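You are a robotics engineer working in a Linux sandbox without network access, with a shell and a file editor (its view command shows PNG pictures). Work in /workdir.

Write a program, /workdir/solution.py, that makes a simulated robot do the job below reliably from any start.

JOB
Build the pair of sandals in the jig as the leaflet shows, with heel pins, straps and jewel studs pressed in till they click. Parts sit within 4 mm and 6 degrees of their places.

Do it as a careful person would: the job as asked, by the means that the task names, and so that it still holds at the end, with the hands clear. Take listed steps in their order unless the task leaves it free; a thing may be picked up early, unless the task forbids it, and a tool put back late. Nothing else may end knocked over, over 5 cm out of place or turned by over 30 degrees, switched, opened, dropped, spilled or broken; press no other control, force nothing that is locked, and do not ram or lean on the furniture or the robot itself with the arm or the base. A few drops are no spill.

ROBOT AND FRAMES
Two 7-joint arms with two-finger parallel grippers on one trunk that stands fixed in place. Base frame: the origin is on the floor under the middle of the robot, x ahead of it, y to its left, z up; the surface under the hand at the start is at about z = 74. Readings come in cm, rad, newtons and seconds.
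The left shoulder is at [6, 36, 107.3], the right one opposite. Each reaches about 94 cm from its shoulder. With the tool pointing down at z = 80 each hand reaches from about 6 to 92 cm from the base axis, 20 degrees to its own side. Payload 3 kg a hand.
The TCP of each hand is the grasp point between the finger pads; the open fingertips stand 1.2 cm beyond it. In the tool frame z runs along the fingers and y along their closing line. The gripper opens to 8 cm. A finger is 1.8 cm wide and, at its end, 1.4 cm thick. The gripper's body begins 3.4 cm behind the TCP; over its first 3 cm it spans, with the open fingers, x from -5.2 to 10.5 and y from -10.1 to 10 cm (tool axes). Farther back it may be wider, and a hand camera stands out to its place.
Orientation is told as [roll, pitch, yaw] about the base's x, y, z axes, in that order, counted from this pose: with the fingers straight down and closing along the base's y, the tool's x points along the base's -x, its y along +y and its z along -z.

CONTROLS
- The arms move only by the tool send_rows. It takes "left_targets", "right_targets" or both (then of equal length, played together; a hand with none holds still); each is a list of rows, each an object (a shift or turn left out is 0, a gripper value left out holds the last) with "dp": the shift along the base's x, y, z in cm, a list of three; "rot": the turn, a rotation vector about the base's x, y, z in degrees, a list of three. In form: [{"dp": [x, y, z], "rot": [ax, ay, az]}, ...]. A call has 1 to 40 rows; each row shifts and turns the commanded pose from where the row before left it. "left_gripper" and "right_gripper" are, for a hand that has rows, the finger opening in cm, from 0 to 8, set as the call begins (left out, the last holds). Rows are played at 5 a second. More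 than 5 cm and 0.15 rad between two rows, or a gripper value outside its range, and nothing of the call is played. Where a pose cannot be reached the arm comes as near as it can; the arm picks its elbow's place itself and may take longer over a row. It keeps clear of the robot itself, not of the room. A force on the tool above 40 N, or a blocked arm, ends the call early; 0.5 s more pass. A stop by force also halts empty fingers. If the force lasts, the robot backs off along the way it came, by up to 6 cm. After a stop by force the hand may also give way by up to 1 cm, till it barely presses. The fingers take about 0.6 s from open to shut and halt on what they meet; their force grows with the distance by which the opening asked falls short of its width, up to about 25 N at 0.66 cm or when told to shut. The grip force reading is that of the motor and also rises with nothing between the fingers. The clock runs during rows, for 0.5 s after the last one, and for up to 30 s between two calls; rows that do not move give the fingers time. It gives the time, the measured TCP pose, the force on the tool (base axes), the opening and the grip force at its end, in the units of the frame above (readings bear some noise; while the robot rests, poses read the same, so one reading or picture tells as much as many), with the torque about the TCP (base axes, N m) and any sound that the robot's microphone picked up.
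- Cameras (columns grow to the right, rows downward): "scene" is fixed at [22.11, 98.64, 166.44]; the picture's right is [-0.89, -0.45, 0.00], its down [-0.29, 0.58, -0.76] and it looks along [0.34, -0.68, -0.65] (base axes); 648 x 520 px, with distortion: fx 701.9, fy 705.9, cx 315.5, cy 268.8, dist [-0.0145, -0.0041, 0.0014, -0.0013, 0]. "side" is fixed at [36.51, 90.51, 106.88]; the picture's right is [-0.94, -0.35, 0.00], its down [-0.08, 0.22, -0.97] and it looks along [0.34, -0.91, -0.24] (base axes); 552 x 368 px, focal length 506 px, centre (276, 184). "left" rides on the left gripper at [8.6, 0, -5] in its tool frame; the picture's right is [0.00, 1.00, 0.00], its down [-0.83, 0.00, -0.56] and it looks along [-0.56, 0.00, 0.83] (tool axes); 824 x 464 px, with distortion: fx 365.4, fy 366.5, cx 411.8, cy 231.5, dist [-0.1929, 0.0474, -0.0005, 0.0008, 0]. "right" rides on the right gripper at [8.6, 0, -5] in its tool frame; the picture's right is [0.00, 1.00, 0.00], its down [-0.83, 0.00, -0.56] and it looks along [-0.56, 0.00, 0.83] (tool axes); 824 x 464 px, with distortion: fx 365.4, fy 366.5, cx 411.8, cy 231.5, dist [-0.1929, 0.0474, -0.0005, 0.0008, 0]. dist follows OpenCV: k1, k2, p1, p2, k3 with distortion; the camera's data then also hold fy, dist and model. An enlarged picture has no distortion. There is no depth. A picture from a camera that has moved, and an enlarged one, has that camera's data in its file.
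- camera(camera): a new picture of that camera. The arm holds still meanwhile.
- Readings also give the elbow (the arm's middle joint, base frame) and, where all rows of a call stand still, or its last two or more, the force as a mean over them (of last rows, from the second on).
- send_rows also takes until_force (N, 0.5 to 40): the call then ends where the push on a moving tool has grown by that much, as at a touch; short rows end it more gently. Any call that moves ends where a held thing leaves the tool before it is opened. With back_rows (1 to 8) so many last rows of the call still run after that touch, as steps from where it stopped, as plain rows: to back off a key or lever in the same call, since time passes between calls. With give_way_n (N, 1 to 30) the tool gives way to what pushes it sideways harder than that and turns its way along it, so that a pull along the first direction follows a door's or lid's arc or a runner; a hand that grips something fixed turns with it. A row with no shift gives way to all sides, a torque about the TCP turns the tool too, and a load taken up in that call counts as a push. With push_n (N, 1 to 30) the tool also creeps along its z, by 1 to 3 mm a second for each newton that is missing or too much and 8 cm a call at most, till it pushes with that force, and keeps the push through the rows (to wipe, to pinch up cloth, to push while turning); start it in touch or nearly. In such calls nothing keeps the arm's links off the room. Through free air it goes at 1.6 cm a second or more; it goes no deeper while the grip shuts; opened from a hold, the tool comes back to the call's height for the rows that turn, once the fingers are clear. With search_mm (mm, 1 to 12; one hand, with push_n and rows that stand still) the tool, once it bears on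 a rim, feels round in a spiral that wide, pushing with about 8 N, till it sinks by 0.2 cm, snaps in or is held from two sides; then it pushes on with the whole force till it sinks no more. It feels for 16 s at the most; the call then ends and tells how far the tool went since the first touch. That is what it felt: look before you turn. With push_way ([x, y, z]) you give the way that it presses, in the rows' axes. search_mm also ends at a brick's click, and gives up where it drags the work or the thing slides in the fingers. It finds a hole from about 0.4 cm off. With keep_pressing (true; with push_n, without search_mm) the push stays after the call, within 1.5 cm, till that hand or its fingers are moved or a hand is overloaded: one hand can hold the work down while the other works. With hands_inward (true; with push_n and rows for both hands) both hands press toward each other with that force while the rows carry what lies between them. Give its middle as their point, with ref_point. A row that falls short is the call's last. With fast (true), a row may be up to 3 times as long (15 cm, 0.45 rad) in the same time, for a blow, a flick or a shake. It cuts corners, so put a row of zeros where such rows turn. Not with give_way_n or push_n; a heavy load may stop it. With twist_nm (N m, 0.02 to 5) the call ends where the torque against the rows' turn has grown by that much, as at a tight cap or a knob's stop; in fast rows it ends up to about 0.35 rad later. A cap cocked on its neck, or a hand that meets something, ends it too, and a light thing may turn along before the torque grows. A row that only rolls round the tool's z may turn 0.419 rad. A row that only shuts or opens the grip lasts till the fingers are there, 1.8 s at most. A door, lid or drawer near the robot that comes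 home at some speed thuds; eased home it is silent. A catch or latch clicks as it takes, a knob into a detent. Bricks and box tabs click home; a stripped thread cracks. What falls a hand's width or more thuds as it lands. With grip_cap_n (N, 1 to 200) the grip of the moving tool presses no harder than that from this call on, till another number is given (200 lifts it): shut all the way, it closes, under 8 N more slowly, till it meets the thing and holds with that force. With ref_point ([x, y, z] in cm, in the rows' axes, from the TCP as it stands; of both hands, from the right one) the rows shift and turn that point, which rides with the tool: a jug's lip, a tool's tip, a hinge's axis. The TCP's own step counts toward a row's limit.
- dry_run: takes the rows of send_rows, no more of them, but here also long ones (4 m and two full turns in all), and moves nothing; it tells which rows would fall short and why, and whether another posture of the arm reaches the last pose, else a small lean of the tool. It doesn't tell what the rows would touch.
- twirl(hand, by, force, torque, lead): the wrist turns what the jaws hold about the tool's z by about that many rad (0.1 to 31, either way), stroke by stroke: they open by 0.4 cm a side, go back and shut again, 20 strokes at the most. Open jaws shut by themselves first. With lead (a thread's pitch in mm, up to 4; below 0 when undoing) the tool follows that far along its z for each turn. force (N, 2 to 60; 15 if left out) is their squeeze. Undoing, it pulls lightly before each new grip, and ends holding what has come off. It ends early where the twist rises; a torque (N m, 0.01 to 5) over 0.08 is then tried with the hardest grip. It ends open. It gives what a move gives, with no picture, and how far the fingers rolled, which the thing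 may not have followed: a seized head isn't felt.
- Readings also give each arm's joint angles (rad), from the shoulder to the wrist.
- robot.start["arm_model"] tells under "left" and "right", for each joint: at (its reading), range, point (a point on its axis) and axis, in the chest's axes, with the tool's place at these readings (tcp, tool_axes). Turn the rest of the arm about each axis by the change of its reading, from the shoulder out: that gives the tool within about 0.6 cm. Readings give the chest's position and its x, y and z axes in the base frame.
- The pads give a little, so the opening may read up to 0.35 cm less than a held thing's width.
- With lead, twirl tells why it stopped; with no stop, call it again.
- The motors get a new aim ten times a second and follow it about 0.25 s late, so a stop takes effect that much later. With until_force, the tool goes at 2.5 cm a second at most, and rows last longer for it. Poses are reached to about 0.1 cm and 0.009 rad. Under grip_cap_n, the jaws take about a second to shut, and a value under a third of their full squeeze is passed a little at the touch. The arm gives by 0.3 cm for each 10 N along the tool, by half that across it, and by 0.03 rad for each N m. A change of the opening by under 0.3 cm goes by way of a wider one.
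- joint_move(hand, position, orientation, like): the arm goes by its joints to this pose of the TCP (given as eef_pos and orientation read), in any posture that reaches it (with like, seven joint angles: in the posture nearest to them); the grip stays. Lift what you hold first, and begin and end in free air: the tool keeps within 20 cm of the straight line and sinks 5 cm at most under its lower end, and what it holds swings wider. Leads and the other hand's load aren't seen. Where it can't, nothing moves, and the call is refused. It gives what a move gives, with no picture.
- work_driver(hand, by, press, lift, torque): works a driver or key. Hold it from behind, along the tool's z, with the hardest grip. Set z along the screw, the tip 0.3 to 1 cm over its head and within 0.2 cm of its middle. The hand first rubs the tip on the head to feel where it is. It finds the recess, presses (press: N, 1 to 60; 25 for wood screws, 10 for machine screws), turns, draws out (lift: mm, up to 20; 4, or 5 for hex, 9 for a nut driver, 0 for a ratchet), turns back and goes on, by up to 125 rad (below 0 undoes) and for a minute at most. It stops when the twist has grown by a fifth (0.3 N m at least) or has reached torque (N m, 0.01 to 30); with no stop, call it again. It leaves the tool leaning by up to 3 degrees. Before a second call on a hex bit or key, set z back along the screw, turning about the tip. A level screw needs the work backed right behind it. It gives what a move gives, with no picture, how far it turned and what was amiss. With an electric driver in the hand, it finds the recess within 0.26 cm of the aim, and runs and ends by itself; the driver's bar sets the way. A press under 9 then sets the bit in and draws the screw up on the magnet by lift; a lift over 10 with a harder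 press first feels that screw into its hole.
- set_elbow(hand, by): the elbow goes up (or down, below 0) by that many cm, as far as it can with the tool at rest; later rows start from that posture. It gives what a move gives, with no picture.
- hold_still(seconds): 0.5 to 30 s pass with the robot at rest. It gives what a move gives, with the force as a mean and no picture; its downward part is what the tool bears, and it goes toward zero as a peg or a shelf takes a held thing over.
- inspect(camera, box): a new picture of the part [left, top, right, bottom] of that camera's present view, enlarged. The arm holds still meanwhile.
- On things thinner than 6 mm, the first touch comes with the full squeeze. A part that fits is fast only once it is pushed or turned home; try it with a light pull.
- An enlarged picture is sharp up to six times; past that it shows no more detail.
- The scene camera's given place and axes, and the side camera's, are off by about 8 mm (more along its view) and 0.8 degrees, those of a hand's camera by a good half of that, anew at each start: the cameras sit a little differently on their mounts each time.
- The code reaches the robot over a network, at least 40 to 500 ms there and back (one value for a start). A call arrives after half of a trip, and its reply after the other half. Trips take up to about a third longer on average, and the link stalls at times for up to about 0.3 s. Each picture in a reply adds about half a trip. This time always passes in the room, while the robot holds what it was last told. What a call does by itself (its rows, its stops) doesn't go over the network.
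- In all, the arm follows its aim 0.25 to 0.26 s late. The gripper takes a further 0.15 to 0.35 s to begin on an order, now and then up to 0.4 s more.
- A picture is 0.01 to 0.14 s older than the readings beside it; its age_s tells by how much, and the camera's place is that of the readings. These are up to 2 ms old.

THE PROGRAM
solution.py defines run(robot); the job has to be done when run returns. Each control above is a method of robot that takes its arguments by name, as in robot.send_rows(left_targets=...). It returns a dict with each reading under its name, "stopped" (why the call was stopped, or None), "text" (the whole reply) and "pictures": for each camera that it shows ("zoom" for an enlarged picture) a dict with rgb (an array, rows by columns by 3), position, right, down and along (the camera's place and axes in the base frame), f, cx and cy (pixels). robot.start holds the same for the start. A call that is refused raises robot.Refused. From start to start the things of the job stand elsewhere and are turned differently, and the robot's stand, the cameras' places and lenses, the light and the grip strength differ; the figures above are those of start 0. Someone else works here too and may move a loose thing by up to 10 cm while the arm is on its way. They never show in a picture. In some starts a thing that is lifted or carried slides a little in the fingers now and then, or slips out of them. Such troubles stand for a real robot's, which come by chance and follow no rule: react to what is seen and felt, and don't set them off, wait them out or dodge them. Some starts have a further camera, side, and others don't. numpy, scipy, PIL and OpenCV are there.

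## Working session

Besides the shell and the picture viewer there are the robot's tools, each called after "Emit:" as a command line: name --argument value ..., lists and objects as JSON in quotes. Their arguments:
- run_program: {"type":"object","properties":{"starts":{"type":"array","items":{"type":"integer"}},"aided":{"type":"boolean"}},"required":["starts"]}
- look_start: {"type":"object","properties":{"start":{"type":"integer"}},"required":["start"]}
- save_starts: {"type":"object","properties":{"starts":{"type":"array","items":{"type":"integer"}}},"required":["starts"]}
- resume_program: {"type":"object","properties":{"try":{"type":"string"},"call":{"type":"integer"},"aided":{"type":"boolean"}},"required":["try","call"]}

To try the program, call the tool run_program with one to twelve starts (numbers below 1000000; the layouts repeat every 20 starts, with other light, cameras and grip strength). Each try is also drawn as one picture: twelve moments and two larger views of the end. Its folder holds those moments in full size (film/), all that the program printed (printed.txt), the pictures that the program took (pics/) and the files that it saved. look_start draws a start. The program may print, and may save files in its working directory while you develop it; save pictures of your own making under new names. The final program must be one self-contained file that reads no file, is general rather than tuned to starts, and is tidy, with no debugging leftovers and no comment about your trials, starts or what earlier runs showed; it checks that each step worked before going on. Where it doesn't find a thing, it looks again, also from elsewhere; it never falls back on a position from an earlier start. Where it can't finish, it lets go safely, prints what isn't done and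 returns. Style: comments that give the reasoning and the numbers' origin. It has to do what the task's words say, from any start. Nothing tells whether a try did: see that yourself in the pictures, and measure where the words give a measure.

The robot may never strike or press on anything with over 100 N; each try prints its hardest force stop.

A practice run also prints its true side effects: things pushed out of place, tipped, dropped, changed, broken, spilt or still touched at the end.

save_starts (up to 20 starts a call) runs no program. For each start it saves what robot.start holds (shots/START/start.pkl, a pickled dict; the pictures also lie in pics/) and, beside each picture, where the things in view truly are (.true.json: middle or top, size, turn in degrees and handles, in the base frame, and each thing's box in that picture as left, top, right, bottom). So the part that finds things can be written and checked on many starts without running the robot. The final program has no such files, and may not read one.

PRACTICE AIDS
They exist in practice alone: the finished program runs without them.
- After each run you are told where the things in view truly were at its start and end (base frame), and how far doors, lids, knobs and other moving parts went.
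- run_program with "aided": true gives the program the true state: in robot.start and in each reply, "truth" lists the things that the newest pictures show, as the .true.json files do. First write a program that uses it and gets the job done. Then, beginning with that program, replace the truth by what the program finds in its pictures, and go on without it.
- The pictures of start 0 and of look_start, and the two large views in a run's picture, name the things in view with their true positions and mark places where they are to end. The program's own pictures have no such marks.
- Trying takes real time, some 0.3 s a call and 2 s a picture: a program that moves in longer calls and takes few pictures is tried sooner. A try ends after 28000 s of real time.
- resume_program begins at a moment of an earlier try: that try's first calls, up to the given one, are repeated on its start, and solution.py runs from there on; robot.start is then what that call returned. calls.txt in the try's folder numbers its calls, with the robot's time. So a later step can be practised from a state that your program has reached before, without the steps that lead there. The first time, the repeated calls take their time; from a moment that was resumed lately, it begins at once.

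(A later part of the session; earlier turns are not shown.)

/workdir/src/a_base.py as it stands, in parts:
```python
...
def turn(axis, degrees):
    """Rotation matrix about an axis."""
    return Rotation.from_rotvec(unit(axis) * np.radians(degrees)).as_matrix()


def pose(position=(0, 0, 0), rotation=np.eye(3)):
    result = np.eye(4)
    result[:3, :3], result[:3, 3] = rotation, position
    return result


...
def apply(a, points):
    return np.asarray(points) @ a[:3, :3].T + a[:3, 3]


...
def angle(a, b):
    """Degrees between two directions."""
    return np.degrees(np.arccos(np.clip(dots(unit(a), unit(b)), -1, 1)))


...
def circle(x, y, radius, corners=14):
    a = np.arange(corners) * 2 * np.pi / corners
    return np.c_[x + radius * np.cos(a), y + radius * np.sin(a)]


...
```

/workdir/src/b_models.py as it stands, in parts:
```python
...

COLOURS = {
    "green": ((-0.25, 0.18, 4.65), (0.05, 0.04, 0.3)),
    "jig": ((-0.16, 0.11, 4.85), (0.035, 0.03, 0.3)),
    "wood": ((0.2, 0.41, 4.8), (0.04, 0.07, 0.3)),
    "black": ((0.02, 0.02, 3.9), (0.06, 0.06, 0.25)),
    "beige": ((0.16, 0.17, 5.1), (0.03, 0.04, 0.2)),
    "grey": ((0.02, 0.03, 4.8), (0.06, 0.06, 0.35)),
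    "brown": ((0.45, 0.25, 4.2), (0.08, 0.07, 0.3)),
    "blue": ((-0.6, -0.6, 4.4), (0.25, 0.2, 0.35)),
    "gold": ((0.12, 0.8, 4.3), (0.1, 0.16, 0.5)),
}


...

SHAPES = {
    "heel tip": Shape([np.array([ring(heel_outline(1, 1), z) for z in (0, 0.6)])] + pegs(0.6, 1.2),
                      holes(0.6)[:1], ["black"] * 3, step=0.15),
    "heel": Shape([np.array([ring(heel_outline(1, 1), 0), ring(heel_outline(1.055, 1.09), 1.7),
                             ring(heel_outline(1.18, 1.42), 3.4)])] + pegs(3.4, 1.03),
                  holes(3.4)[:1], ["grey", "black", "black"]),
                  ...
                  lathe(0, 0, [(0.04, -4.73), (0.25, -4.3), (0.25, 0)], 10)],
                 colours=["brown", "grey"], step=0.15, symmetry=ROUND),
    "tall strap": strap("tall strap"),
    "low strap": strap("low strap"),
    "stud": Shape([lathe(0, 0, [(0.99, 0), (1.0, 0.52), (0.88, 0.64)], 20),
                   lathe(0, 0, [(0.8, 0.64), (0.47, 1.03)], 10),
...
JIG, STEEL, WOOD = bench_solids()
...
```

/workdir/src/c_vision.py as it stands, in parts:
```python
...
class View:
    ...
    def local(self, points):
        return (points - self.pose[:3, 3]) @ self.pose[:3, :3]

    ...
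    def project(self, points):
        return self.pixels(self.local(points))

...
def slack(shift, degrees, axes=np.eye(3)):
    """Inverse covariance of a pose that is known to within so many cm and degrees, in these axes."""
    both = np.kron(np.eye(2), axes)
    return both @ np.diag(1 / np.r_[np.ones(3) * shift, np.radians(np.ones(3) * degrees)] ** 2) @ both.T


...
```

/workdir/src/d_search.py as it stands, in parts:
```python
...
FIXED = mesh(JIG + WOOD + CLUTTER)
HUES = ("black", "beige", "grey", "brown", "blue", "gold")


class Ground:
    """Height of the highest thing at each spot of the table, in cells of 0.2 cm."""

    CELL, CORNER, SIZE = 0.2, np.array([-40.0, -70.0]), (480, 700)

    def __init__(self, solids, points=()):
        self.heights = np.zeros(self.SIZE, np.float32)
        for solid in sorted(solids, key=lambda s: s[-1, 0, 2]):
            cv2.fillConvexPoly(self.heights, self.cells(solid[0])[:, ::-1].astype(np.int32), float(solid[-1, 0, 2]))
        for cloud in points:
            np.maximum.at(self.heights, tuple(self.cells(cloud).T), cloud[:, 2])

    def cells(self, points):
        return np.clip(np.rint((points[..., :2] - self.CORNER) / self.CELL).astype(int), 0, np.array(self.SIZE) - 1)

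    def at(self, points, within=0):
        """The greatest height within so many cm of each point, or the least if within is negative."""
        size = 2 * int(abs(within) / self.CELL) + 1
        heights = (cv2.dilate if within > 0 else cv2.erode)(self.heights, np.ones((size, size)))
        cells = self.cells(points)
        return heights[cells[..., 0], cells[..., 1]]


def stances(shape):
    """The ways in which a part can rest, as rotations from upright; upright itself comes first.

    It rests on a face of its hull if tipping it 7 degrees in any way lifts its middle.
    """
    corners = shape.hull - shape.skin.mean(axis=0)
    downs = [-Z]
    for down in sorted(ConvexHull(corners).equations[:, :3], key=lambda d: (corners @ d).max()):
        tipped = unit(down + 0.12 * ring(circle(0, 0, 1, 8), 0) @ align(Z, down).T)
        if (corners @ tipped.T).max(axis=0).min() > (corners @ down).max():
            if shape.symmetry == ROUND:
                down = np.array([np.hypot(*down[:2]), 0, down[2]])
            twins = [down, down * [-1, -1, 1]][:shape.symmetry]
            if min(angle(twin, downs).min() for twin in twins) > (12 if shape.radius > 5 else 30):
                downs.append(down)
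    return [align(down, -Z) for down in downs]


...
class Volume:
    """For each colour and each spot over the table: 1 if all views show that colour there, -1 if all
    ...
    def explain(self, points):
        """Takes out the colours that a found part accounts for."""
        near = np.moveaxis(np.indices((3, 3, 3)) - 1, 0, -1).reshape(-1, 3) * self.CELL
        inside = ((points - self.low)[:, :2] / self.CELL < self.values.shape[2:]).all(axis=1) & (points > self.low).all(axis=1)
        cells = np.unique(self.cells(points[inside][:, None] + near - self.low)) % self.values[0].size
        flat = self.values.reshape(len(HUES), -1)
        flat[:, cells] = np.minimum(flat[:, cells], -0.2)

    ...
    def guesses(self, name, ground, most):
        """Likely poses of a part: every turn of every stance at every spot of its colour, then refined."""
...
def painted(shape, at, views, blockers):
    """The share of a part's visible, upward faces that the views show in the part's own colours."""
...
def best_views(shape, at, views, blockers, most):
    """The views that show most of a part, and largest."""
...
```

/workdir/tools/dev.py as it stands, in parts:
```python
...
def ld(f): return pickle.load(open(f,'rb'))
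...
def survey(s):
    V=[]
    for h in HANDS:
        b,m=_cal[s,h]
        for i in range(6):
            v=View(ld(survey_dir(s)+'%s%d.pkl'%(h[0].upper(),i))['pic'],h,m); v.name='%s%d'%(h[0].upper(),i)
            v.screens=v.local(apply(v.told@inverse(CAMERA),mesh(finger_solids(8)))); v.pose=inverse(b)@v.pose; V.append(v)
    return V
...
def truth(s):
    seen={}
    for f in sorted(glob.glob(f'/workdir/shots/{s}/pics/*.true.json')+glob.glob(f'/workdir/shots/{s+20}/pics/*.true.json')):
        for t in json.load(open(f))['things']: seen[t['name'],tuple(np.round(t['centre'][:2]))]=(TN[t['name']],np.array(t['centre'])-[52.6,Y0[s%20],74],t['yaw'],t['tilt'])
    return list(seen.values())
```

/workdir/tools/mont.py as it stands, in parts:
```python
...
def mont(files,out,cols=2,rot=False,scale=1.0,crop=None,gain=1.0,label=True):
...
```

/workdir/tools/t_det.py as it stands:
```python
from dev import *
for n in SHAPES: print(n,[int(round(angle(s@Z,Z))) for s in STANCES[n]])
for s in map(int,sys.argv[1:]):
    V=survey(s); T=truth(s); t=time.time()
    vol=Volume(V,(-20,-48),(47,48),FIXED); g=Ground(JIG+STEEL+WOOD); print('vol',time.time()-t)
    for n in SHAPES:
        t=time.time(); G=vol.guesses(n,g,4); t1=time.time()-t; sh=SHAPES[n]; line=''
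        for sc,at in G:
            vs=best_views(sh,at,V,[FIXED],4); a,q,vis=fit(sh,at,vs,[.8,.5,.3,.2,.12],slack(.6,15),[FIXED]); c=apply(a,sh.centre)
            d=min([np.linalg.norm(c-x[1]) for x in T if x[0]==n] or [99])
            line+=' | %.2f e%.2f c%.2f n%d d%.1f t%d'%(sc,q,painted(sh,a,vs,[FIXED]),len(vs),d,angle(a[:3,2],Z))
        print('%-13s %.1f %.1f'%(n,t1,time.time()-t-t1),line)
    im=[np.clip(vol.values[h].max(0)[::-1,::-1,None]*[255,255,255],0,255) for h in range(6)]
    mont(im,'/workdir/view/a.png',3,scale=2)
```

View /workdir/start0/pics/000_scene.png

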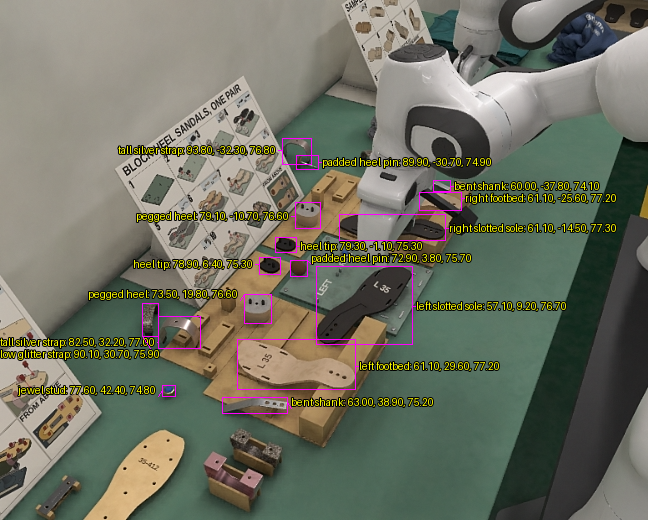

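```bash
cd /workdir; cat tools/xlib.py; cat solution.py; cat tools/mont.py; cat runs/007_start0/calls.txt | head -40; ls runs/007_start0; nproc; free -g
```

```text
import numpy as np, pickle, time, json
from scipy.spatial.transform import Rotation as Rot
R0 = np.diag([-1.0, 1.0, -1.0])
def rpy2R(o): return Rot.from_euler('xyz', o).as_matrix() @ R0
def RZ(d): return Rot.from_euler('z', d, degrees=True).as_matrix()
def RY(d): return Rot.from_euler('y', d, degrees=True).as_matrix()
def RX(d): return Rot.from_euler('x', d, degrees=True).as_matrix()
class X:
    def __init__(s, robot):
        s.r = robot; s.last = robot.start; s.n = 0
    def pose(s, h):
        return np.array(s.last[h + '_eef_pos'], float), rpy2R(s.last[h + '_orientation'])
    def rows(s, h, p, R, step=4.5, astep=8.0):
        p0, R0_ = s.pose(h)
        d = np.array(p, float) - p0
        rv = Rot.from_matrix(R @ R0_.T).as_rotvec(degrees=True)
        n = int(max(1, np.ceil(np.linalg.norm(d) / step), np.ceil(np.linalg.norm(rv) / astep)))
        return [dict(dp=(d / n).tolist(), rot=(rv / n).tolist()) for _ in range(n)]
    def go(s, h, p, R, grip=None, step=4.5, astep=8.0, **kw):
        rows = s.rows(h, p, R, step, astep)
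        while rows:
            a = {h + '_targets': rows[:40]}; rows = rows[40:]
            if grip is not None: a[h + '_gripper'] = grip
            s.last = s.r.send_rows(**a, **kw)
            if s.last['stopped']: print('stopped', s.last['stopped']); break
        return s.last
    def go2(s, pl, Rl, pr, Rr):
        n = max(len(s.rows('left', pl, Rl)), len(s.rows('right', pr, Rr)))
        a = {}
        for h, p, R in (('left', pl, Rl), ('right', pr, Rr)):
            p0, R_ = s.pose(h)
            a[h + '_targets'] = [dict(dp=((np.array(p) - p0) / n).tolist(), rot=(Rot.from_matrix(R @ R_.T).as_rotvec(degrees=True) / n).tolist())] * n + [{}] * 2
        s.last = s.r.send_rows(**a)
        if s.last['stopped']: print('stopped', s.last['stopped'])
    def snap(s, cam, name, box=None):
        r = s.r.camera(camera=cam) if box is None else s.r.inspect(camera=cam, box=box)
        pic = r['pictures'][cam if box is None else 'zoom']
        pickle.dump(dict(pic=pic, truth=r.get('truth'), rd={k: v for k, v in s.last.items() if k not in ('pictures', 'truth', 'arm_model')}), open(name + '.pkl', 'wb'))
        return r
    def campose(s, h):
        p, R = s.pose(h)
        return p + R @ np.array([8.6, 0, -5]), R @ CAMR
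    def zoom_at(s, h, P, half, name):
        """zoomed picture around world point P showing +-half cm vertically"""
        c, Rc = s.campose(h)
        q = Rc.T @ (np.array(P, float) - c)
        I = s.r.start['pictures'][h]
        k = I['dist']; x, y = q[0] / q[2], q[1] / q[2]; r2 = x * x + y * y
        g = 1 + k[0] * r2 + k[1] * r2 * r2
        u, v = I['cx'] + I['f'] * x * g, I['cy'] + I['fy'] * y * g
        hv = max(half / q[2] * I['f'] * g, 20); hu = hv * 1.7
        H, W = I['rgb'].shape[:2]
        b = [int(max(0, u - hu)), int(max(0, v - hv)), int(min(W, u + hu)), int(min(H, v + hv))]
        return s.snap(h, name, b)
    def look(s, h, P, dist, yaw, pitch, off=14.0):
        """tool yaw/pitch; put P on a ray `off` degrees above the picture centre"""
        R = RZ(yaw) @ RY(pitch) @ R0
        Rc = R @ CAMR
        ray = Rc @ np.array([0, -np.sin(np.radians(off)), np.cos(np.radians(off))])
        c = np.array(P, float) - ray * dist
        return c - R @ np.array([8.6, 0, -5]), R
a_ = np.arctan2(0.5629, 0.8265)
CAMR = np.array([[0, 1, 0], [-np.cos(a_), 0, -np.sin(a_)], [-np.sin(a_), 0, np.cos(a_)]]).T
import numpy as np, pickle, time, json
from scipy.spatial.transform import Rotation as Rot
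R0 = np.diag([-1.0, 1.0, -1.0])
def rpy2R(o): return Rot.from_euler('xyz', o).as_matrix() @ R0
def RZ(d): return Rot.from_euler('z', d, degrees=True).as_matrix()
def RY(d): return Rot.from_euler('y', d, degrees=True).as_matrix()
def RX(d): return Rot.from_euler('x', d, degrees=True).as_matrix()
class X:
    def __init__(s, robot):
        s.r = robot; s.last = robot.start; s.n = 0
    def pose(s, h):
        return np.array(s.last[h + '_eef_pos'], float), rpy2R(s.last[h + '_orientation'])
    def rows(s, h, p, R, step=4.5, astep=8.0):
        p0, R0_ = s.pose(h)
        d = np.array(p, float) - p0
        rv = Rot.from_matrix(R @ R0_.T).as_rotvec(degrees=True)
        n = int(max(1, np.ceil(np.linalg.norm(d) / step), np.ceil(np.linalg.norm(rv) / astep)))
        return [dict(dp=(d / n).tolist(), rot=(rv / n).tolist()) for _ in range(n)]
    def go(s, h, p, R, grip=None, step=4.5, astep=8.0, **kw):
        rows = s.rows(h, p, R, step, astep)
        while rows:
            a = {h + '_targets': rows[:40]}; rows = rows[40:]
            if grip is not None: a[h + '_gripper'] = grip
            s.last = s.r.send_rows(**a, **kw)
            if s.last['stopped']: print('stopped', s.last['stopped']); break
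        return s.last
    def go2(s, pl, Rl, pr, Rr):
        n = max(len(s.rows('left', pl, Rl)), len(s.rows('right', pr, Rr)))
        a = {}
        for h, p, R in (('left', pl, Rl), ('right', pr, Rr)):
            p0, R_ = s.pose(h)
            a[h + '_targets'] = [dict(dp=((np.array(p) - p0) / n).tolist(), rot=(Rot.from_matrix(R @ R_.T).as_rotvec(degrees=True) / n).tolist())] * n + [{}] * 2
        s.last = s.r.send_rows(**a)
        if s.last['stopped']: print('stopped', s.last['stopped'])
    def snap(s, cam, name, box=None):
        r = s.r.camera(camera=cam) if box is None else s.r.inspect(camera=cam, box=box)
        pic = r['pictures'][cam if box is None else 'zoom']
        pickle.dump(dict(pic=pic, truth=r.get('truth'), rd={k: v for k, v in s.last.items() if k not in ('pictures', 'truth', 'arm_model')}), open(name + '.pkl', 'wb'))
        return r
    def campose(s, h):
        p, R = s.pose(h)
        return p + R @ np.array([8.6, 0, -5]), R @ CAMR
    def zoom_at(s, h, P, half, name):
        """zoomed picture around world point P showing +-half cm vertically"""
        c, Rc = s.campose(h)
        q = Rc.T @ (np.array(P, float) - c)
        I = s.r.start['pictures'][h]
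        k = I['dist']; x, y = q[0] / q[2], q[1] / q[2]; r2 = x * x + y * y
        g = 1 + k[0] * r2 + k[1] * r2 * r2
        u, v = I['cx'] + I['f'] * x * g, I['cy'] + I['fy'] * y * g
        hv = max(half / q[2] * I['f'] * g, 20); hu = hv * 1.7
        H, W = I['rgb'].shape[:2]
        b = [int(max(0, u - hu)), int(max(0, v - hv)), int(min(W, u + hu)), int(min(H, v + hv))]
        return s.snap(h, name, b)
    def look(s, h, P, dist, yaw, pitch, off=14.0):
        """tool yaw/pitch; put P on a ray `off` degrees above the picture centre"""
        R = RZ(yaw) @ RY(pitch) @ R0
        Rc = R @ CAMR
        ray = Rc @ np.array([0, -np.sin(np.radians(off)), np.cos(np.radians(off))])
        c = np.array(P, float) - ray * dist
        return c - R @ np.array([8.6, 0, -5]), R
a_ = np.arctan2(0.5629, 0.8265)
CAMR = np.array([[0, 1, 0], [-np.cos(a_), 0, -np.sin(a_)], [-np.sin(a_), 0, np.cos(a_)]]).T
def run(robot):
    x = X(robot)
    x.go('right', [45, -50, 104], R0)
    def at(P, dist, yaw, pitch, off=8, zmin=87):
        p, R = x.look('left', P, dist, yaw, pitch, off=off)
        p[2] = max(p[2], zmin)
        x.go('left', p, R); x.last = robot.hold_still(seconds=0.5)
    k = 0
    for yaw, pitch, dist in [(0, -10, 32), (0, 20, 30), (-50, 10, 30), (-90, 0, 30), (45, 15, 30), (90, 10, 28)]:
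        at([61, -1, 75], dist, yaw, pitch)
        x.snap('left', 'c%02d' % k, [150, 20, 674, 330])
        x.zoom_at('left', [52.5, 2.5, 75], 4.5, 'nest%d' % k)
        x.zoom_at('left', [68, 2, 75], 7, 'toe%d' % k); k += 1
    k = 0
    for yaw, pitch, dist in [(90, 25, 27), (90, -25, 40), (-90, -25, 40), (-90, 25, 27), (0, -10, 34), (-45, -15, 34)]:
        at([61, 19, 77], dist, yaw, pitch)
        x.snap('left', 'r%02d' % k)
        for n, y in (('sole', 13.5), ('bed', 24.6)):
            x.zoom_at('left', [61, y, 77], 7.5 if abs(yaw) == 90 else 10, '%s%d' % (n, k))
            if k in (0, 3):
                x.zoom_at('left', [55, y, 79], 4.2, '%sh%d' % (n, k))
                x.zoom_at('left', [67, y, 75.5], 4.5, '%st%d' % (n, k))
        k += 1
    k = 0
    for yaw, pitch, dist in [(0, 10, 28), (-60, -10, 30), (60, -10, 30), (0, -25, 36)]:
        at([78, 22, 76], dist, yaw, pitch)
        x.snap('left', 'h%02d' % k)
        x.zoom_at('left', [78, 22, 76], 8, 'hz%d' % k); k += 1
    at([50, 50, 76], 40, 90, -20); x.snap('left', 'w0')
    at([70, 60, 76], 45, 45, -20); x.snap('left', 'w1')
    x.go('left', [55, 36, 104], RZ(-90) @ RY(-45) @ R0); x.snap('left', 'w2')
    x.go('left', [55, 36, 104], R0)
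    x.go('right', [55, -36, 104], RZ(90) @ RY(-35) @ R0); x.snap('right', 'w3')
    x.go('right', [50, -40, 104], RZ(-40) @ RY(-25) @ R0); x.snap('right', 'w4')
    x.go('right', [45, -40, 100], RY(34) @ R0); x.snap('right', 'w5')
import sys,pickle,numpy as np,cv2,glob
from PIL import Image
def load(f):
    if f.endswith('.pkl'): return pickle.load(open(f,'rb'))['pic']['rgb']
    return np.array(Image.open(f).convert('RGB'))
def mont(files,out,cols=2,rot=False,scale=1.0,crop=None,gain=1.0,label=True):
    ims=[]
    for f in files:
        a=load(f) if isinstance(f,str) else f
        if rot: a=a[::-1,::-1]
        if crop: a=a[crop[1]:crop[3],crop[0]:crop[2]]
        a=np.ascontiguousarray(np.clip(a*gain,0,255).astype(np.uint8))
        if scale!=1: a=cv2.resize(a,None,fx=scale,fy=scale,interpolation=cv2.INTER_AREA if scale<1 else cv2.INTER_CUBIC)
        if label and isinstance(f,str): cv2.putText(a,f.split('/')[-1][:-4],(3,14),0,0.5,(255,255,0),1)
        ims.append(a)
    h=max(a.shape[0] for a in ims); w=max(a.shape[1] for a in ims)
    rows=(len(ims)+cols-1)//cols
    M=np.zeros((rows*h,cols*w,3),np.uint8)
    for i,a in enumerate(ims): M[i//cols*h:i//cols*h+a.shape[0],i%cols*w:i%cols*w+a.shape[1]]=a
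    Image.fromarray(M).save(out)
1 1.9 s send_rows
2 2.1 s camera
3 2.4 s camera
4 4.8 s send_rows
5 4.9 s camera
6 5.2 s camera
7 7.4 s send_rows
8 7.6 s camera
9 7.9 s camera
10 10.2 s send_rows
11 10.4 s camera
12 10.7 s camera
13 12.8 s send_rows
14 13.0 s camera
15 13.3 s camera
16 15.8 s send_rows
17 16.1 s camera
18 16.3 s camera
L0.pkl
L1.pkl
L2.pkl
L3.pkl
L4.pkl
L5.pkl
R0.pkl
R1.pkl
R2.pkl
R3.pkl
R4.pkl
R5.pkl
calls.txt
film
film.png
pics
printed.txt
solution.py
2
               total        used        free      shared  buff/cache   available
Mem:               3           0           3           0           0           3
Swap:              0           0           0
```

```bash
cd /workdir; python - <<'E'
import re
s=open('src/b_models.py').read()
a=s.index('COLOURS = {'); b=s.index('}\n',a)+2
s=s[:a]+'''COLOURS = {
    "green": ((-0.26, 0.19, 4.6), (0.04, 0.03, 0.3)),
    "jig": ((-0.115, 0.13, 4.75), (0.03, 0.025, 0.25)),
    "wood": ((0.21, 0.42, 4.7), (0.04, 0.055, 0.35)),
    "black": ((0.06, 0.07, 3.8), (0.05, 0.045, 0.27)),
    "beige": ((0.16, 0.23, 5.05), (0.028, 0.035, 0.2)),
    "grey": ((0.04, 0.1, 4.8), (0.05, 0.06, 0.33)),
    "brown": ((0.37, 0.31, 4.15), (0.06, 0.05, 0.3)),
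    "blue": ((-0.48, -0.42, 4.45), (0.18, 0.18, 0.35)),
    "gold": ((0.05, 0.65, 4.15), (0.15, 0.16, 0.4)),
}
'''+s[b:]
open('src/b_models.py','w').write(s)
E
cd tools; OMP_NUM_THREADS=1 python t_det.py 0
```

```text
heel tip [0, 145, 145, 130, 90, 90, 104, 90]
heel [0, 85, 78, 78, 157, 157, 83, 80, 80, 144, 141]
left sole [0, 167, 17, 124, 124, 106, 106, 62, 90, 90, 76]
right sole [0, 167, 17, 124, 124, 106, 106, 62, 90, 90, 76]
shank [0, 148, 167, 90, 90, 18]
left footbed [0, 167, 17, 124, 124, 106, 62, 106, 90, 90, 76]
right footbed [0, 167, 17, 124, 124, 106, 62, 106, 90, 90, 76]
pin [0, 180, 72]
tall strap [0, 90, 180]
low strap [0, 90, 180]
stud [0, 180, 138, 35, 89]
vol 2.945777416229248
heel tip      0.4 0.4  | 1.32 e0.88 c0.88 n4 d0.0 t2 | 1.32 e0.90 c0.88 n4 d0.0 t0 | 1.29 e0.69 c0.82 n4 d0.6 t2 | 1.28 e0.46 c0.84 n4 d0.1 t7
heel          0.6 0.5  | 1.35 e0.77 c0.97 n4 d0.1 t0 | 1.33 e0.78 c0.97 n4 d0.1 t0 | 1.31 e0.58 c0.87 n4 d0.7 t1 | 1.30 e0.32 c0.97 n4 d0.2 t3
left sole     1.1 0.8  | 1.28 e0.86 c0.90 n4 d0.1 t20 | 1.17 e0.86 c0.90 n4 d0.1 t20 | 1.15 e0.81 c0.90 n4 d0.1 t20 | 1.10 e0.64 c0.83 n4 d24.0 t0
right sole    1.4 0.9  | 1.14 e0.66 c0.80 n4 d24.0 t20 | 1.12 e0.36 c0.87 n4 d24.0 t167 | 1.05 e0.35 c0.84 n4 d23.7 t166 | 1.05 e0.22 c0.82 n4 d23.0 t24
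shank         0.5 0.4  | 1.23 e0.94 c0.83 n3 d0.1 t5 | 1.20 e0.81 c0.86 n4 d0.0 t18 | 1.15 e0.63 c0.87 n4 d0.0 t18 | 1.03 e0.66 c0.75 n3 d1.0 t10
left footbed  1.2 0.7  | 1.39 e0.66 c0.96 n4 d0.3 t2 | 1.28 e0.88 c0.96 n4 d0.1 t0 | 1.16 e0.49 c0.89 n4 d55.3 t1 | 1.08 e0.39 c0.91 n4 d55.3 t2
right footbed 1.3 0.7  | 1.26 e0.66 c0.90 n4 d0.2 t2 | 1.20 e0.86 c0.90 n4 d0.1 t0 | 1.14 e0.61 c0.91 n4 d55.2 t0 | 1.09 e0.37 c0.90 n4 d55.2 t1
pin           0.2 0.6  | 1.04 e0.82 c0.89 n4 d0.1 t71 | 0.94 e0.35 c0.79 n4 d4.5 t136 | 0.84 e0.80 c0.74 n4 d0.2 t72 | 0.72 e0.30 c0.62 n4 d2.4 t159
tall strap    0.3 0.4  | 1.08 e0.66 c0.92 n3 d0.2 t10 | 0.94 e0.68 c0.81 n4 d0.0 t4 | 0.91 e0.11 c0.91 n2 d5.1 t16 | 0.86 e0.16 c0.92 n2 d17.8 t21
low strap     0.2 0.4  | 1.19 e0.42 c0.96 n3 d63.7 t15 | 1.15 e0.81 c0.88 n4 d70.5 t0 | 1.11 e0.76 c0.89 n4 d0.1 t0 | 1.09 e0.45 c0.90 n2 d63.6 t8
stud          0.3 0.5  | 0.86 e0.63 c0.68 n4 d0.2 t14 | 0.78 e0.59 c0.72 n4 d0.2 t99 | 0.73 e0.72 c0.59 n4 d46.9 t16 | 0.62 e0.57 c0.62 n4 d46.8 t125
```

View /workdir/view/a.png

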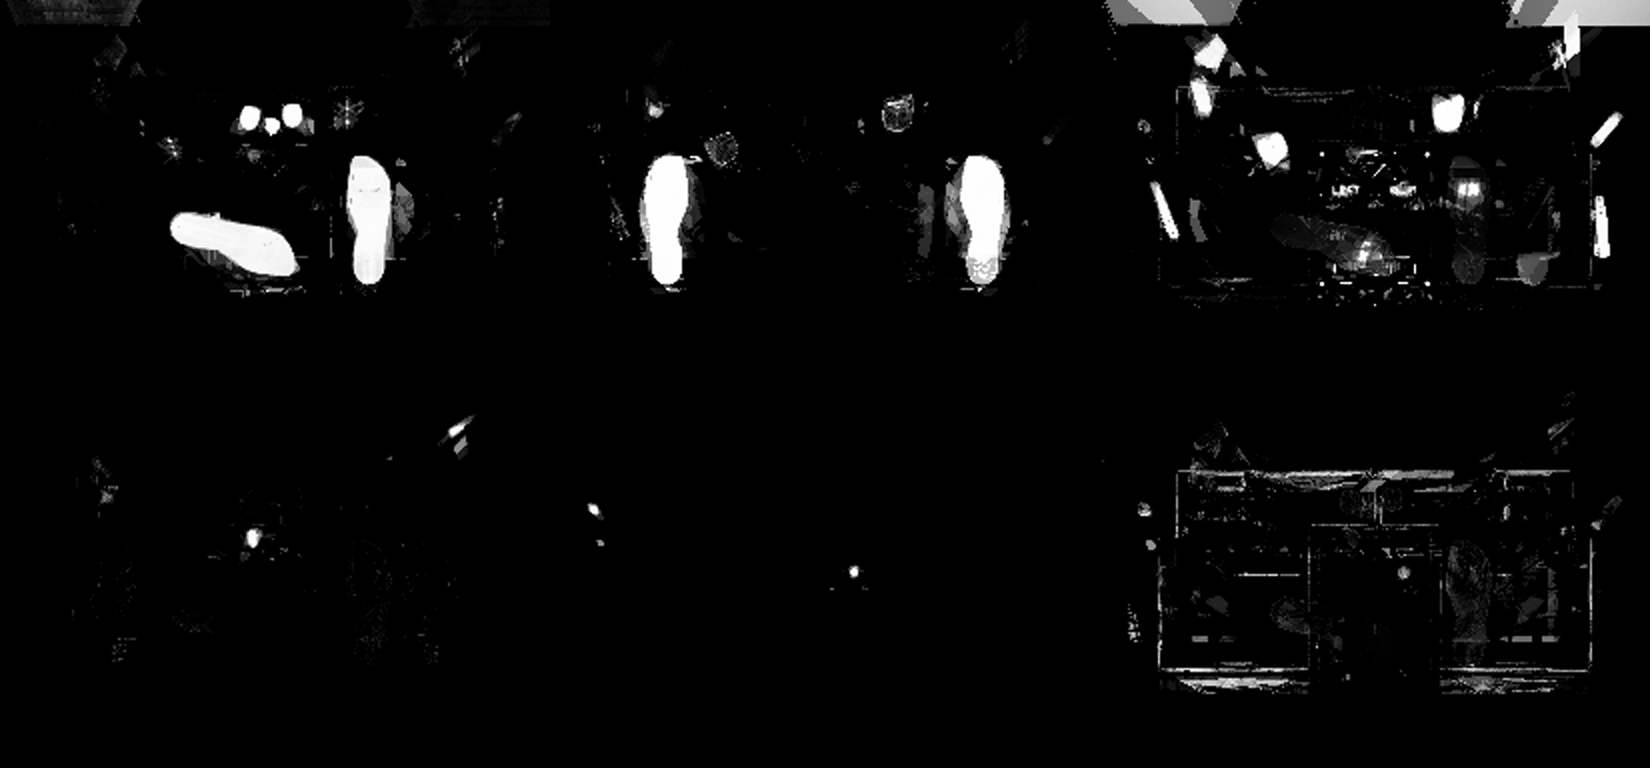

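```bash
cd /workdir/tools; cat > t_map.py <<'E'
from dev import *
im=np.full((750,1100,3),255,np.uint8)
def P(p): return (int(550-p[1]*10),int(520-p[0]*10))
for s in JIG+WOOD+CLUTTER: cv2.polylines(im,[np.array([P(p) for p in s[0]])],True,(170,170,170))
col={'heel tip':(0,0,0),'heel':(120,120,120),'left sole':(255,0,255),'right sole':(255,0,255),'shank':(0,180,0),'left footbed':(230,160,60),'right footbed':(230,160,60),'pin':(200,0,0),'tall strap':(0,200,200),'low strap':(0,100,160),'stud':(0,0,255)}
for s in range(20):
    for n,c,y,t in truth(s):
        cv2.circle(im,P(c),4,col[n],-1 if t<10 else 1); 
        if t>10 and n!='pin': cv2.putText(im,'%d:%d'%(s,t),(P(c)[0]+4,P(c)[1]),0,.33,col[n],1)
for i,n in enumerate(col): cv2.putText(im,n,(10,560+16*i),0,.5,col[n],1)
mont([im],'/workdir/view/a.png',1)
E
python t_map.py
```

```text
(no output)
```

View /workdir/view/a.png

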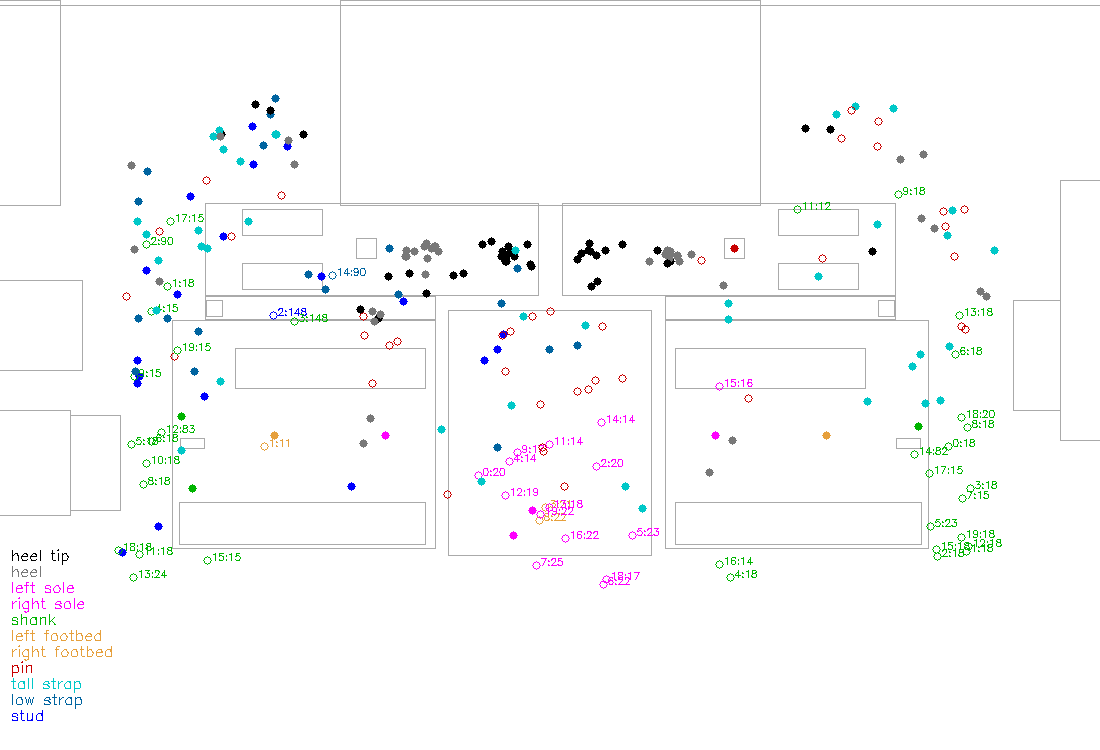

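```bash
cd /workdir; cat >> src/d_search.py <<'E'


class Part:
    """One part of the kit where it was last seen, with the share of its outline that was found there."""

    def __init__(self, name, at, score):
        self.name, self.shape, self.at, self.score = name, SHAPES[name], at, score
        self.seat = None        # where it belongs, once that has been settled
        self.fitted = False

    def points(self):
        return apply(self.at, self.shape.points)

    def triangles(self):
        return apply(self.at, self.shape.triangles)

    def centre(self):
        return apply(self.at, self.shape.centre)

    def overlaps(self, other):
        """Whether one of the two takes up room of the other, as two readings of one thing do."""
        if np.linalg.norm(self.centre() - other.centre()) > self.shape.radius + other.shape.radius:
            return False
        a, b = self.points(), other.points()
        return max((cKDTree(a).query(b)[0] < 0.3).mean(), (cKDTree(b).query(a)[0] < 0.3).mean()) > 0.17


def sight_blockers(parts, near):
    """Triangles of the fixed things, and of those parts that are close enough to hide this point."""
    return [FIXED] + [p.triangles() for p in parts if np.linalg.norm(p.centre() - near) < p.shape.radius + 14]


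def judge(name, at, views, others, ground, reaches=(0.8, 0.5, 0.3, 0.2, 0.12)):
    """Fits a guess to the pictures. It scores less if it has the wrong colour, floats or sinks in."""
    shape = SHAPES[name]
    blockers = sight_blockers(others, apply(at, shape.centre))
    views = best_views(shape, at, views, blockers, 4)
    if len(views) < 2:
        return Part(name, at, 0)
    at, edges, visible = fit(shape, at, views, reaches, slack(0.6, 15), blockers)
    points = apply(at, shape.points)
    floats, sinks = (points[:, 2] - ground.at(points, 0.3)).min(), -(points[:, 2] - ground.bare.at(points, -0.5)).min()
    rests = np.interp(max(floats, sinks), [0.25, 1], [1, 0.5])
    colour = np.interp(painted(shape, at, views, blockers), [0.2, 0.55], [0.5, 1])
    return Part(name, at, edges * rests * colour * np.interp(visible, [0.2, 0.6], [0.6, 1]))


def look_alikes(part):
    """Other readings of the same blob: the part turned end for end or over, and its sister part."""
    sisters = {"left": "right", "right": "left", "tall": "low", "low": "tall"}
    first, *rest = part.name.split()
    names = {part.name, " ".join([sisters.get(first, first)] + rest)}
    half_turns = [np.eye(3), turn(X, 180), turn(Y, 180), turn(Z, 180)][:2 if part.shape.symmetry > 1 else 4]
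    return [(name, part.at @ pose(part.shape.centre, half) @ pose(-SHAPES[name].centre))
            for name in sorted(names) for half in half_turns]


def search(views, low, high, wanted, known):
    """Finds the wanted kinds of parts between two corners, the clearest first.

    What is found is taken out of the colour volume, so that fainter things stand out in the next pass.
    Returns the parts found, and the best doubtful finds for what is still missing.
    """
    volume, wanted, found = Volume(views, low, high, FIXED), list(wanted), []
    for part in known:
        volume.explain(part.points())
    for needed, most in ((0.76, 3), (0.68, 4), (SURE, 8)):
        ground = Ground(known + found)
        finds = [judge(name, at, views, known + found, ground) for name in sorted(set(wanted))
                 for _, at in volume.guesses(name, ground, most + wanted.count(name))]
        finds.sort(key=lambda p: -p.score)
        for find in finds:
            if find.name in wanted and find.score > needed - 0.12 and not any(map(find.overlaps, known + found)):
                rivals = [judge(name, at, views, known + found, ground) for name, at in look_alikes(find) if name in wanted]
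                best = max(rivals + [find], key=lambda p: p.score)
                if best.score > needed:
                    found.append(best)
                    wanted.remove(best.name)
                    volume.explain(best.points())
        if not wanted:
            break
    return found, [p for p in finds if p.name in wanted and p.score > 0.25 and not any(map(p.overlaps, known + found))]
E
python - <<'E'
s=open('/workdir/src/d_search.py').read()
a=s.index('class Ground'); b=s.index('def stances')
s=s[:a]+'''class Ground:
    """Height of the highest thing at each spot of the table, in cells of 0.2 cm."""

    CELL, CORNER, SIZE = 0.2, np.array([-40.0, -70.0]), (480, 700)

    def __init__(self, parts):
        self.heights, self.widened = np.zeros(self.SIZE, np.float32), {}
        for solid in sorted(JIG + STEEL + WOOD, key=lambda s: s[-1, 0, 2]):
            cv2.fillConvexPoly(self.heights, self.cells(solid[0])[:, ::-1].astype(np.int32), float(solid[-1, 0, 2]))
        for part in parts:
            np.maximum.at(self.heights, tuple(self.cells(part.points()).T), part.points()[:, 2])

    def cells(self, points):
        return np.clip(np.rint((points[..., :2] - self.CORNER) / self.CELL).astype(int), 0, np.array(self.SIZE) - 1)

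    def at(self, points, within=0):
        """The greatest height within so many cm of each point, or the least if within is negative."""
        if within not in self.widened:
            size = 2 * int(abs(within) / self.CELL) + 1
            self.widened[within] = (cv2.dilate if within > 0 else cv2.erode)(self.heights, np.ones((size, size)))
        cells = self.cells(points)
        return self.widened[within][cells[..., 0], cells[..., 1]]


BARE = Ground([])


'''+s[b:]
s=s.replace('ground.bare.at','BARE.at').replace('HUES = (','SURE = 0.6       # the least score at which a part counts as seen; wrong readings score about 0.3 to 0.5\nHUES = (')
s=s.replace('SHAPES = {','SHAPES = {')
open('/workdir/src/d_search.py','w').write(s)
s=open('/workdir/src/b_models.py').read()
s=s.replace('''symmetry=ROUND),
}
''','''symmetry=ROUND),
}
KIT = [name for name in SHAPES for _ in range(1 if name.split()[0] in HANDS else 2)]
''')
open('/workdir/src/b_models.py','w').write(s)
E
cat > tools/t_det.py <<'E'
from dev import *
for s in map(int,sys.argv[1:]):
    V=survey(s); T=truth(s); t=time.time()
    found,doubt=search(V,(-20,-48),(47,48),KIT,[]); line=''
    def d(p): 
        c=[(np.linalg.norm(p.centre()-x[1]),x[3]) for x in T if x[0]==p.name] or [(99,0)]
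        return min(c)
    for p in found:
        dd,tl=d(p); ta=angle(p.at[:3,2],Z)
        if (dd>.5 and not (dd>15 and p.name in('stud','low strap'))) or (dd<.5 and abs(ta-tl)>10) or p.score<.68: line+=' | %s %.2f d%.1f t%d/%d'%(p.name,p.score,dd,ta,tl)
    miss=list(KIT)
    for p in found: miss.remove(p.name)
    for n in set(miss): line+=' || MISS %s x%d'%(n,miss.count(n))+''.join(' (%.2f d%.1f %s)'%(p.score,d(p)[0],p.centre().round()[:2]) for p in [p for p in doubt if p.name==n][:3])
    print(s,'%.0fs'%(time.time()-t),line,flush=True)
    pickle.dump([(p.name,p.at,p.score) for p in found],open('/workdir/view/found%d.pkl'%s,'wb'))
E
cd tools; export OMP_NUM_THREADS=1; (python t_det.py 0 1 2 3 4 5 6 7 8 9 > /tmp/a.txt &  python t_det.py 10 11 12 13 14 15 16 17 18 19 > /tmp/b.txt; wait); cat /tmp/a.txt /tmp/b.txt
```

```text
0 42s  | stud 0.64 d0.2 t14/0
1 51s  | low strap 0.66 d0.1 t3/0 | stud 0.65 d0.0 t7/0 || MISS tall strap x1 (0.42 d0.0 [ 24. -27.])
2 41s  | stud 0.62 d72.1 t13/148 | stud 0.68 d0.1 t154/148 || MISS shank x1
3 39s  | stud 0.74 d0.1 t36/0 | pin 0.68 d0.1 t80/82 | heel tip 0.62 d0.2 t12/0
4 48s  | stud 0.60 d0.1 t9/0 || MISS low strap x1 (0.27 d9.3 [34. 22.]) (0.26 d16.6 [41. 25.])
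5 37s  | stud 0.63 d55.5 t12/0 || MISS shank x1
6 35s  | stud 0.60 d0.1 t16/0
7 43s  | stud 0.68 d0.1 t10/0 || MISS stud x1 (0.58 d39.1 [11.  2.]) (0.50 d38.9 [11.  2.]) (0.45 d39.1 [11.  2.])
8 38s  | stud 0.67 d0.2 t13/0 || MISS low strap x1
9 47s  | low strap 0.65 d0.1 t1/0 || MISS tall strap x1 || MISS pin x1 (0.53 d4.6 [ 27. -18.]) (0.42 d0.0 [ 27. -18.]) (0.42 d0.0 [ 27. -18.])
10 40s  || MISS tall strap x1 (0.43 d0.0 [ 24. -27.]) (0.40 d0.0 [ 24. -27.]) (0.36 d0.1 [ 24. -27.])
11 46s  | stud 0.67 d85.7 t33/0 | stud 0.65 d0.2 t11/0 || MISS shank x1 (0.42 d1.1 [ 30. -25.]) (0.37 d0.9 [ 30. -25.]) (0.26 d51.3 [46. 29.])
12 35s  | stud 0.65 d0.2 t133/0 | low strap 0.62 d0.2 t7/0 || MISS shank x1
13 34s  | stud 0.61 d0.3 t27/0 || MISS stud x1 (0.56 d83.4 [ -1. -41.]) (0.52 d83.4 [ -1. -41.]) (0.46 d83.6 [ -0. -41.])
14 52s  || MISS low strap x1 (0.37 d48.1 [ 39. -24.]) (0.33 d49.7 [ 43. -24.]) (0.30 d50.2 [ 44. -25.]) || MISS shank x1 (0.47 d31.7 [ 36. -25.]) (0.36 d34.3 [ 39. -25.]) (0.34 d31.9 [ 36. -24.]) || MISS stud x2 (0.56 d81.3 [ 26. -33.]) (0.53 d0.2 [-3. 43.]) (0.41 d81.5 [ 26. -33.])
15 39s  | stud 0.64 d0.1 t14/0 | stud 0.62 d36.7 t141/0 || MISS shank x1 (0.39 d42.6 [ 37. -23.]) (0.38 d43.3 [ 38. -24.]) (0.30 d42.5 [ 37. -23.])
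16 33s  | stud 0.78 d0.1 t11/0 | stud 0.64 d64.8 t16/0
17 36s  || MISS low strap x1 (0.56 d59.5 [ 24. -29.]) || MISS stud x1
18 43s  | stud 0.69 d0.2 t11/0 | stud 0.66 d72.1 t71/0
19 40s  | pin 0.67 d0.1 t70/71 | stud 0.63 d0.1 t9/0
```

```bash
cd /workdir/tools; cat > t_show.py <<'E'
from dev import *
# usage: s:name[:x,y] ...
ims=[]
for a in sys.argv[1:]:
    s,n,*xy=a.split(':'); s=int(s); V=survey(s); F=[Part(*p) for p in ld('/workdir/view/found%d.pkl'%s)]
    if xy: c=np.r_[eval(xy[0]),1.5]
    else: c=[x[1] for x in truth(s) if x[0]==n and not any(p.name==n and np.linalg.norm(p.centre()-x[1])<1 for p in F)][0]
    print(a,c,[x[2:] for x in truth(s) if np.linalg.norm(x[1]-c)<1])
    vs=best_views(SHAPES['heel'],pose(c-[0,0,1]),V,[FIXED],4)
    for k in range(5):
        if k>=len(vs): ims.append(np.zeros((10,10,3),np.uint8)); continue
        v=vs[k]; p=v.project(c); sc=300/(14*v.f/v.local(c)[2])
        ims.append(cv2.warpAffine(v.rgb,np.array([[-sc,0,200+p[0]*sc],[0,-sc,130+p[1]*sc]]),(400,260),flags=cv2.INTER_CUBIC))
    ims.pop()
mont(ims,'/workdir/view/a.png',4,gain=1.2)
E
python t_show.py "1:tall strap" "9:tall strap" 5:shank 11:shank 15:shank "4:low strap"
```

```text
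1:tall strap [ 24.4 -26.8   3.4] [(0.0, 0)]
9:tall strap [ 17.3 -39.9   3. ] [(-21.0, 4)]
5:shank [ -0.6 -38.    3.1] [(-40.0, 23)]
11:shank [ 31.1 -24.7   0.6] [(-6.0, 12)]
15:shank [-4.  34.3  3. ] [(171.0, 15)]Traceback (most recent call last):
  File "/workdir/tools/t_show.py", line 7, in <module>
    else: c=[x[1] for x in truth(s) if x[0]==n and not any(p.name==n and np.linalg.norm(p.centre()-x[1])<1 for p in F)][0]
            ~~~~~~~~~~~~~~~~~~~~~~~~~~~~~~~~~~~~~~~~~~~~~~~~~~~~~~~~~~~~~~~~~~~~~~~~~~~~~~~~~~~~~~~~~~~~~~~~~~~~~~~~~~~^^^
IndexError: list index out of range
```

View /workdir/view/a.png

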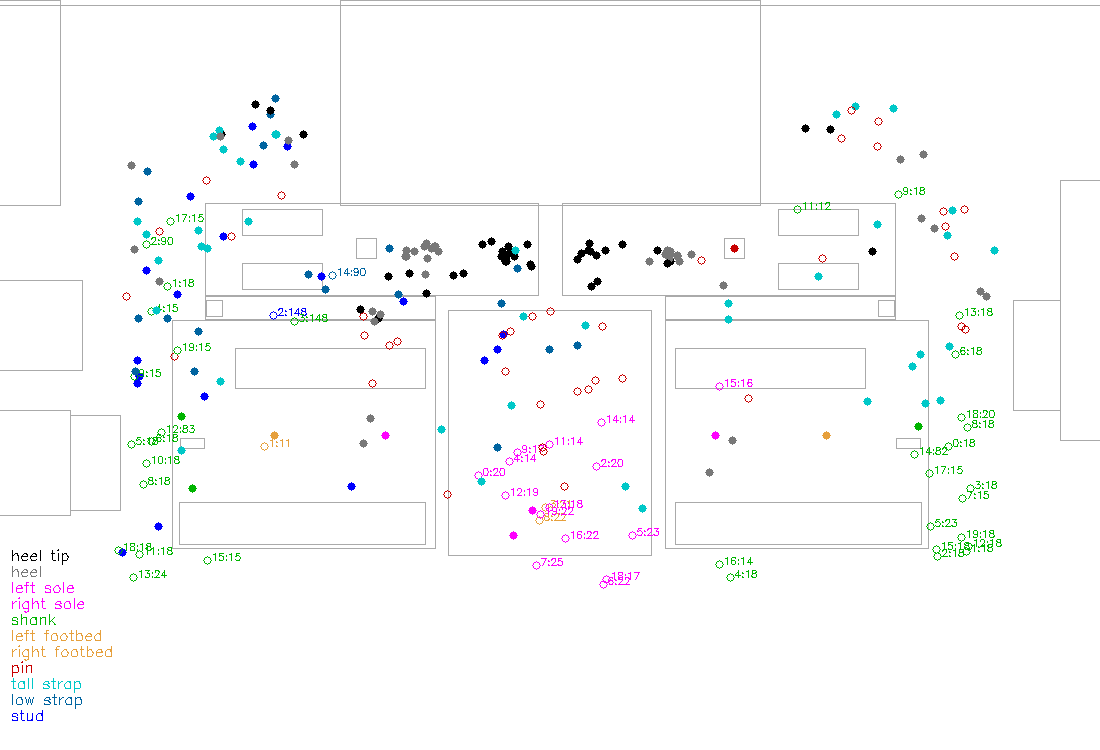

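```bash
cd /workdir/tools; python t_show.py "1:tall strap" "9:tall strap" 5:shank 11:shank 15:shank 12:shank
```

```text
1:tall strap [ 24.4 -26.8   3.4] [(0.0, 0)]
9:tall strap [ 17.3 -39.9   3. ] [(-21.0, 4)]
5:shank [ -0.6 -38.    3.1] [(-40.0, 23)]
11:shank [ 31.1 -24.7   0.6] [(-6.0, 12)]
15:shank [-4.  34.3  3. ] [(171.0, 15)]
12:shank [ 8.8 38.9  1. ] [(67.0, 83)]
```

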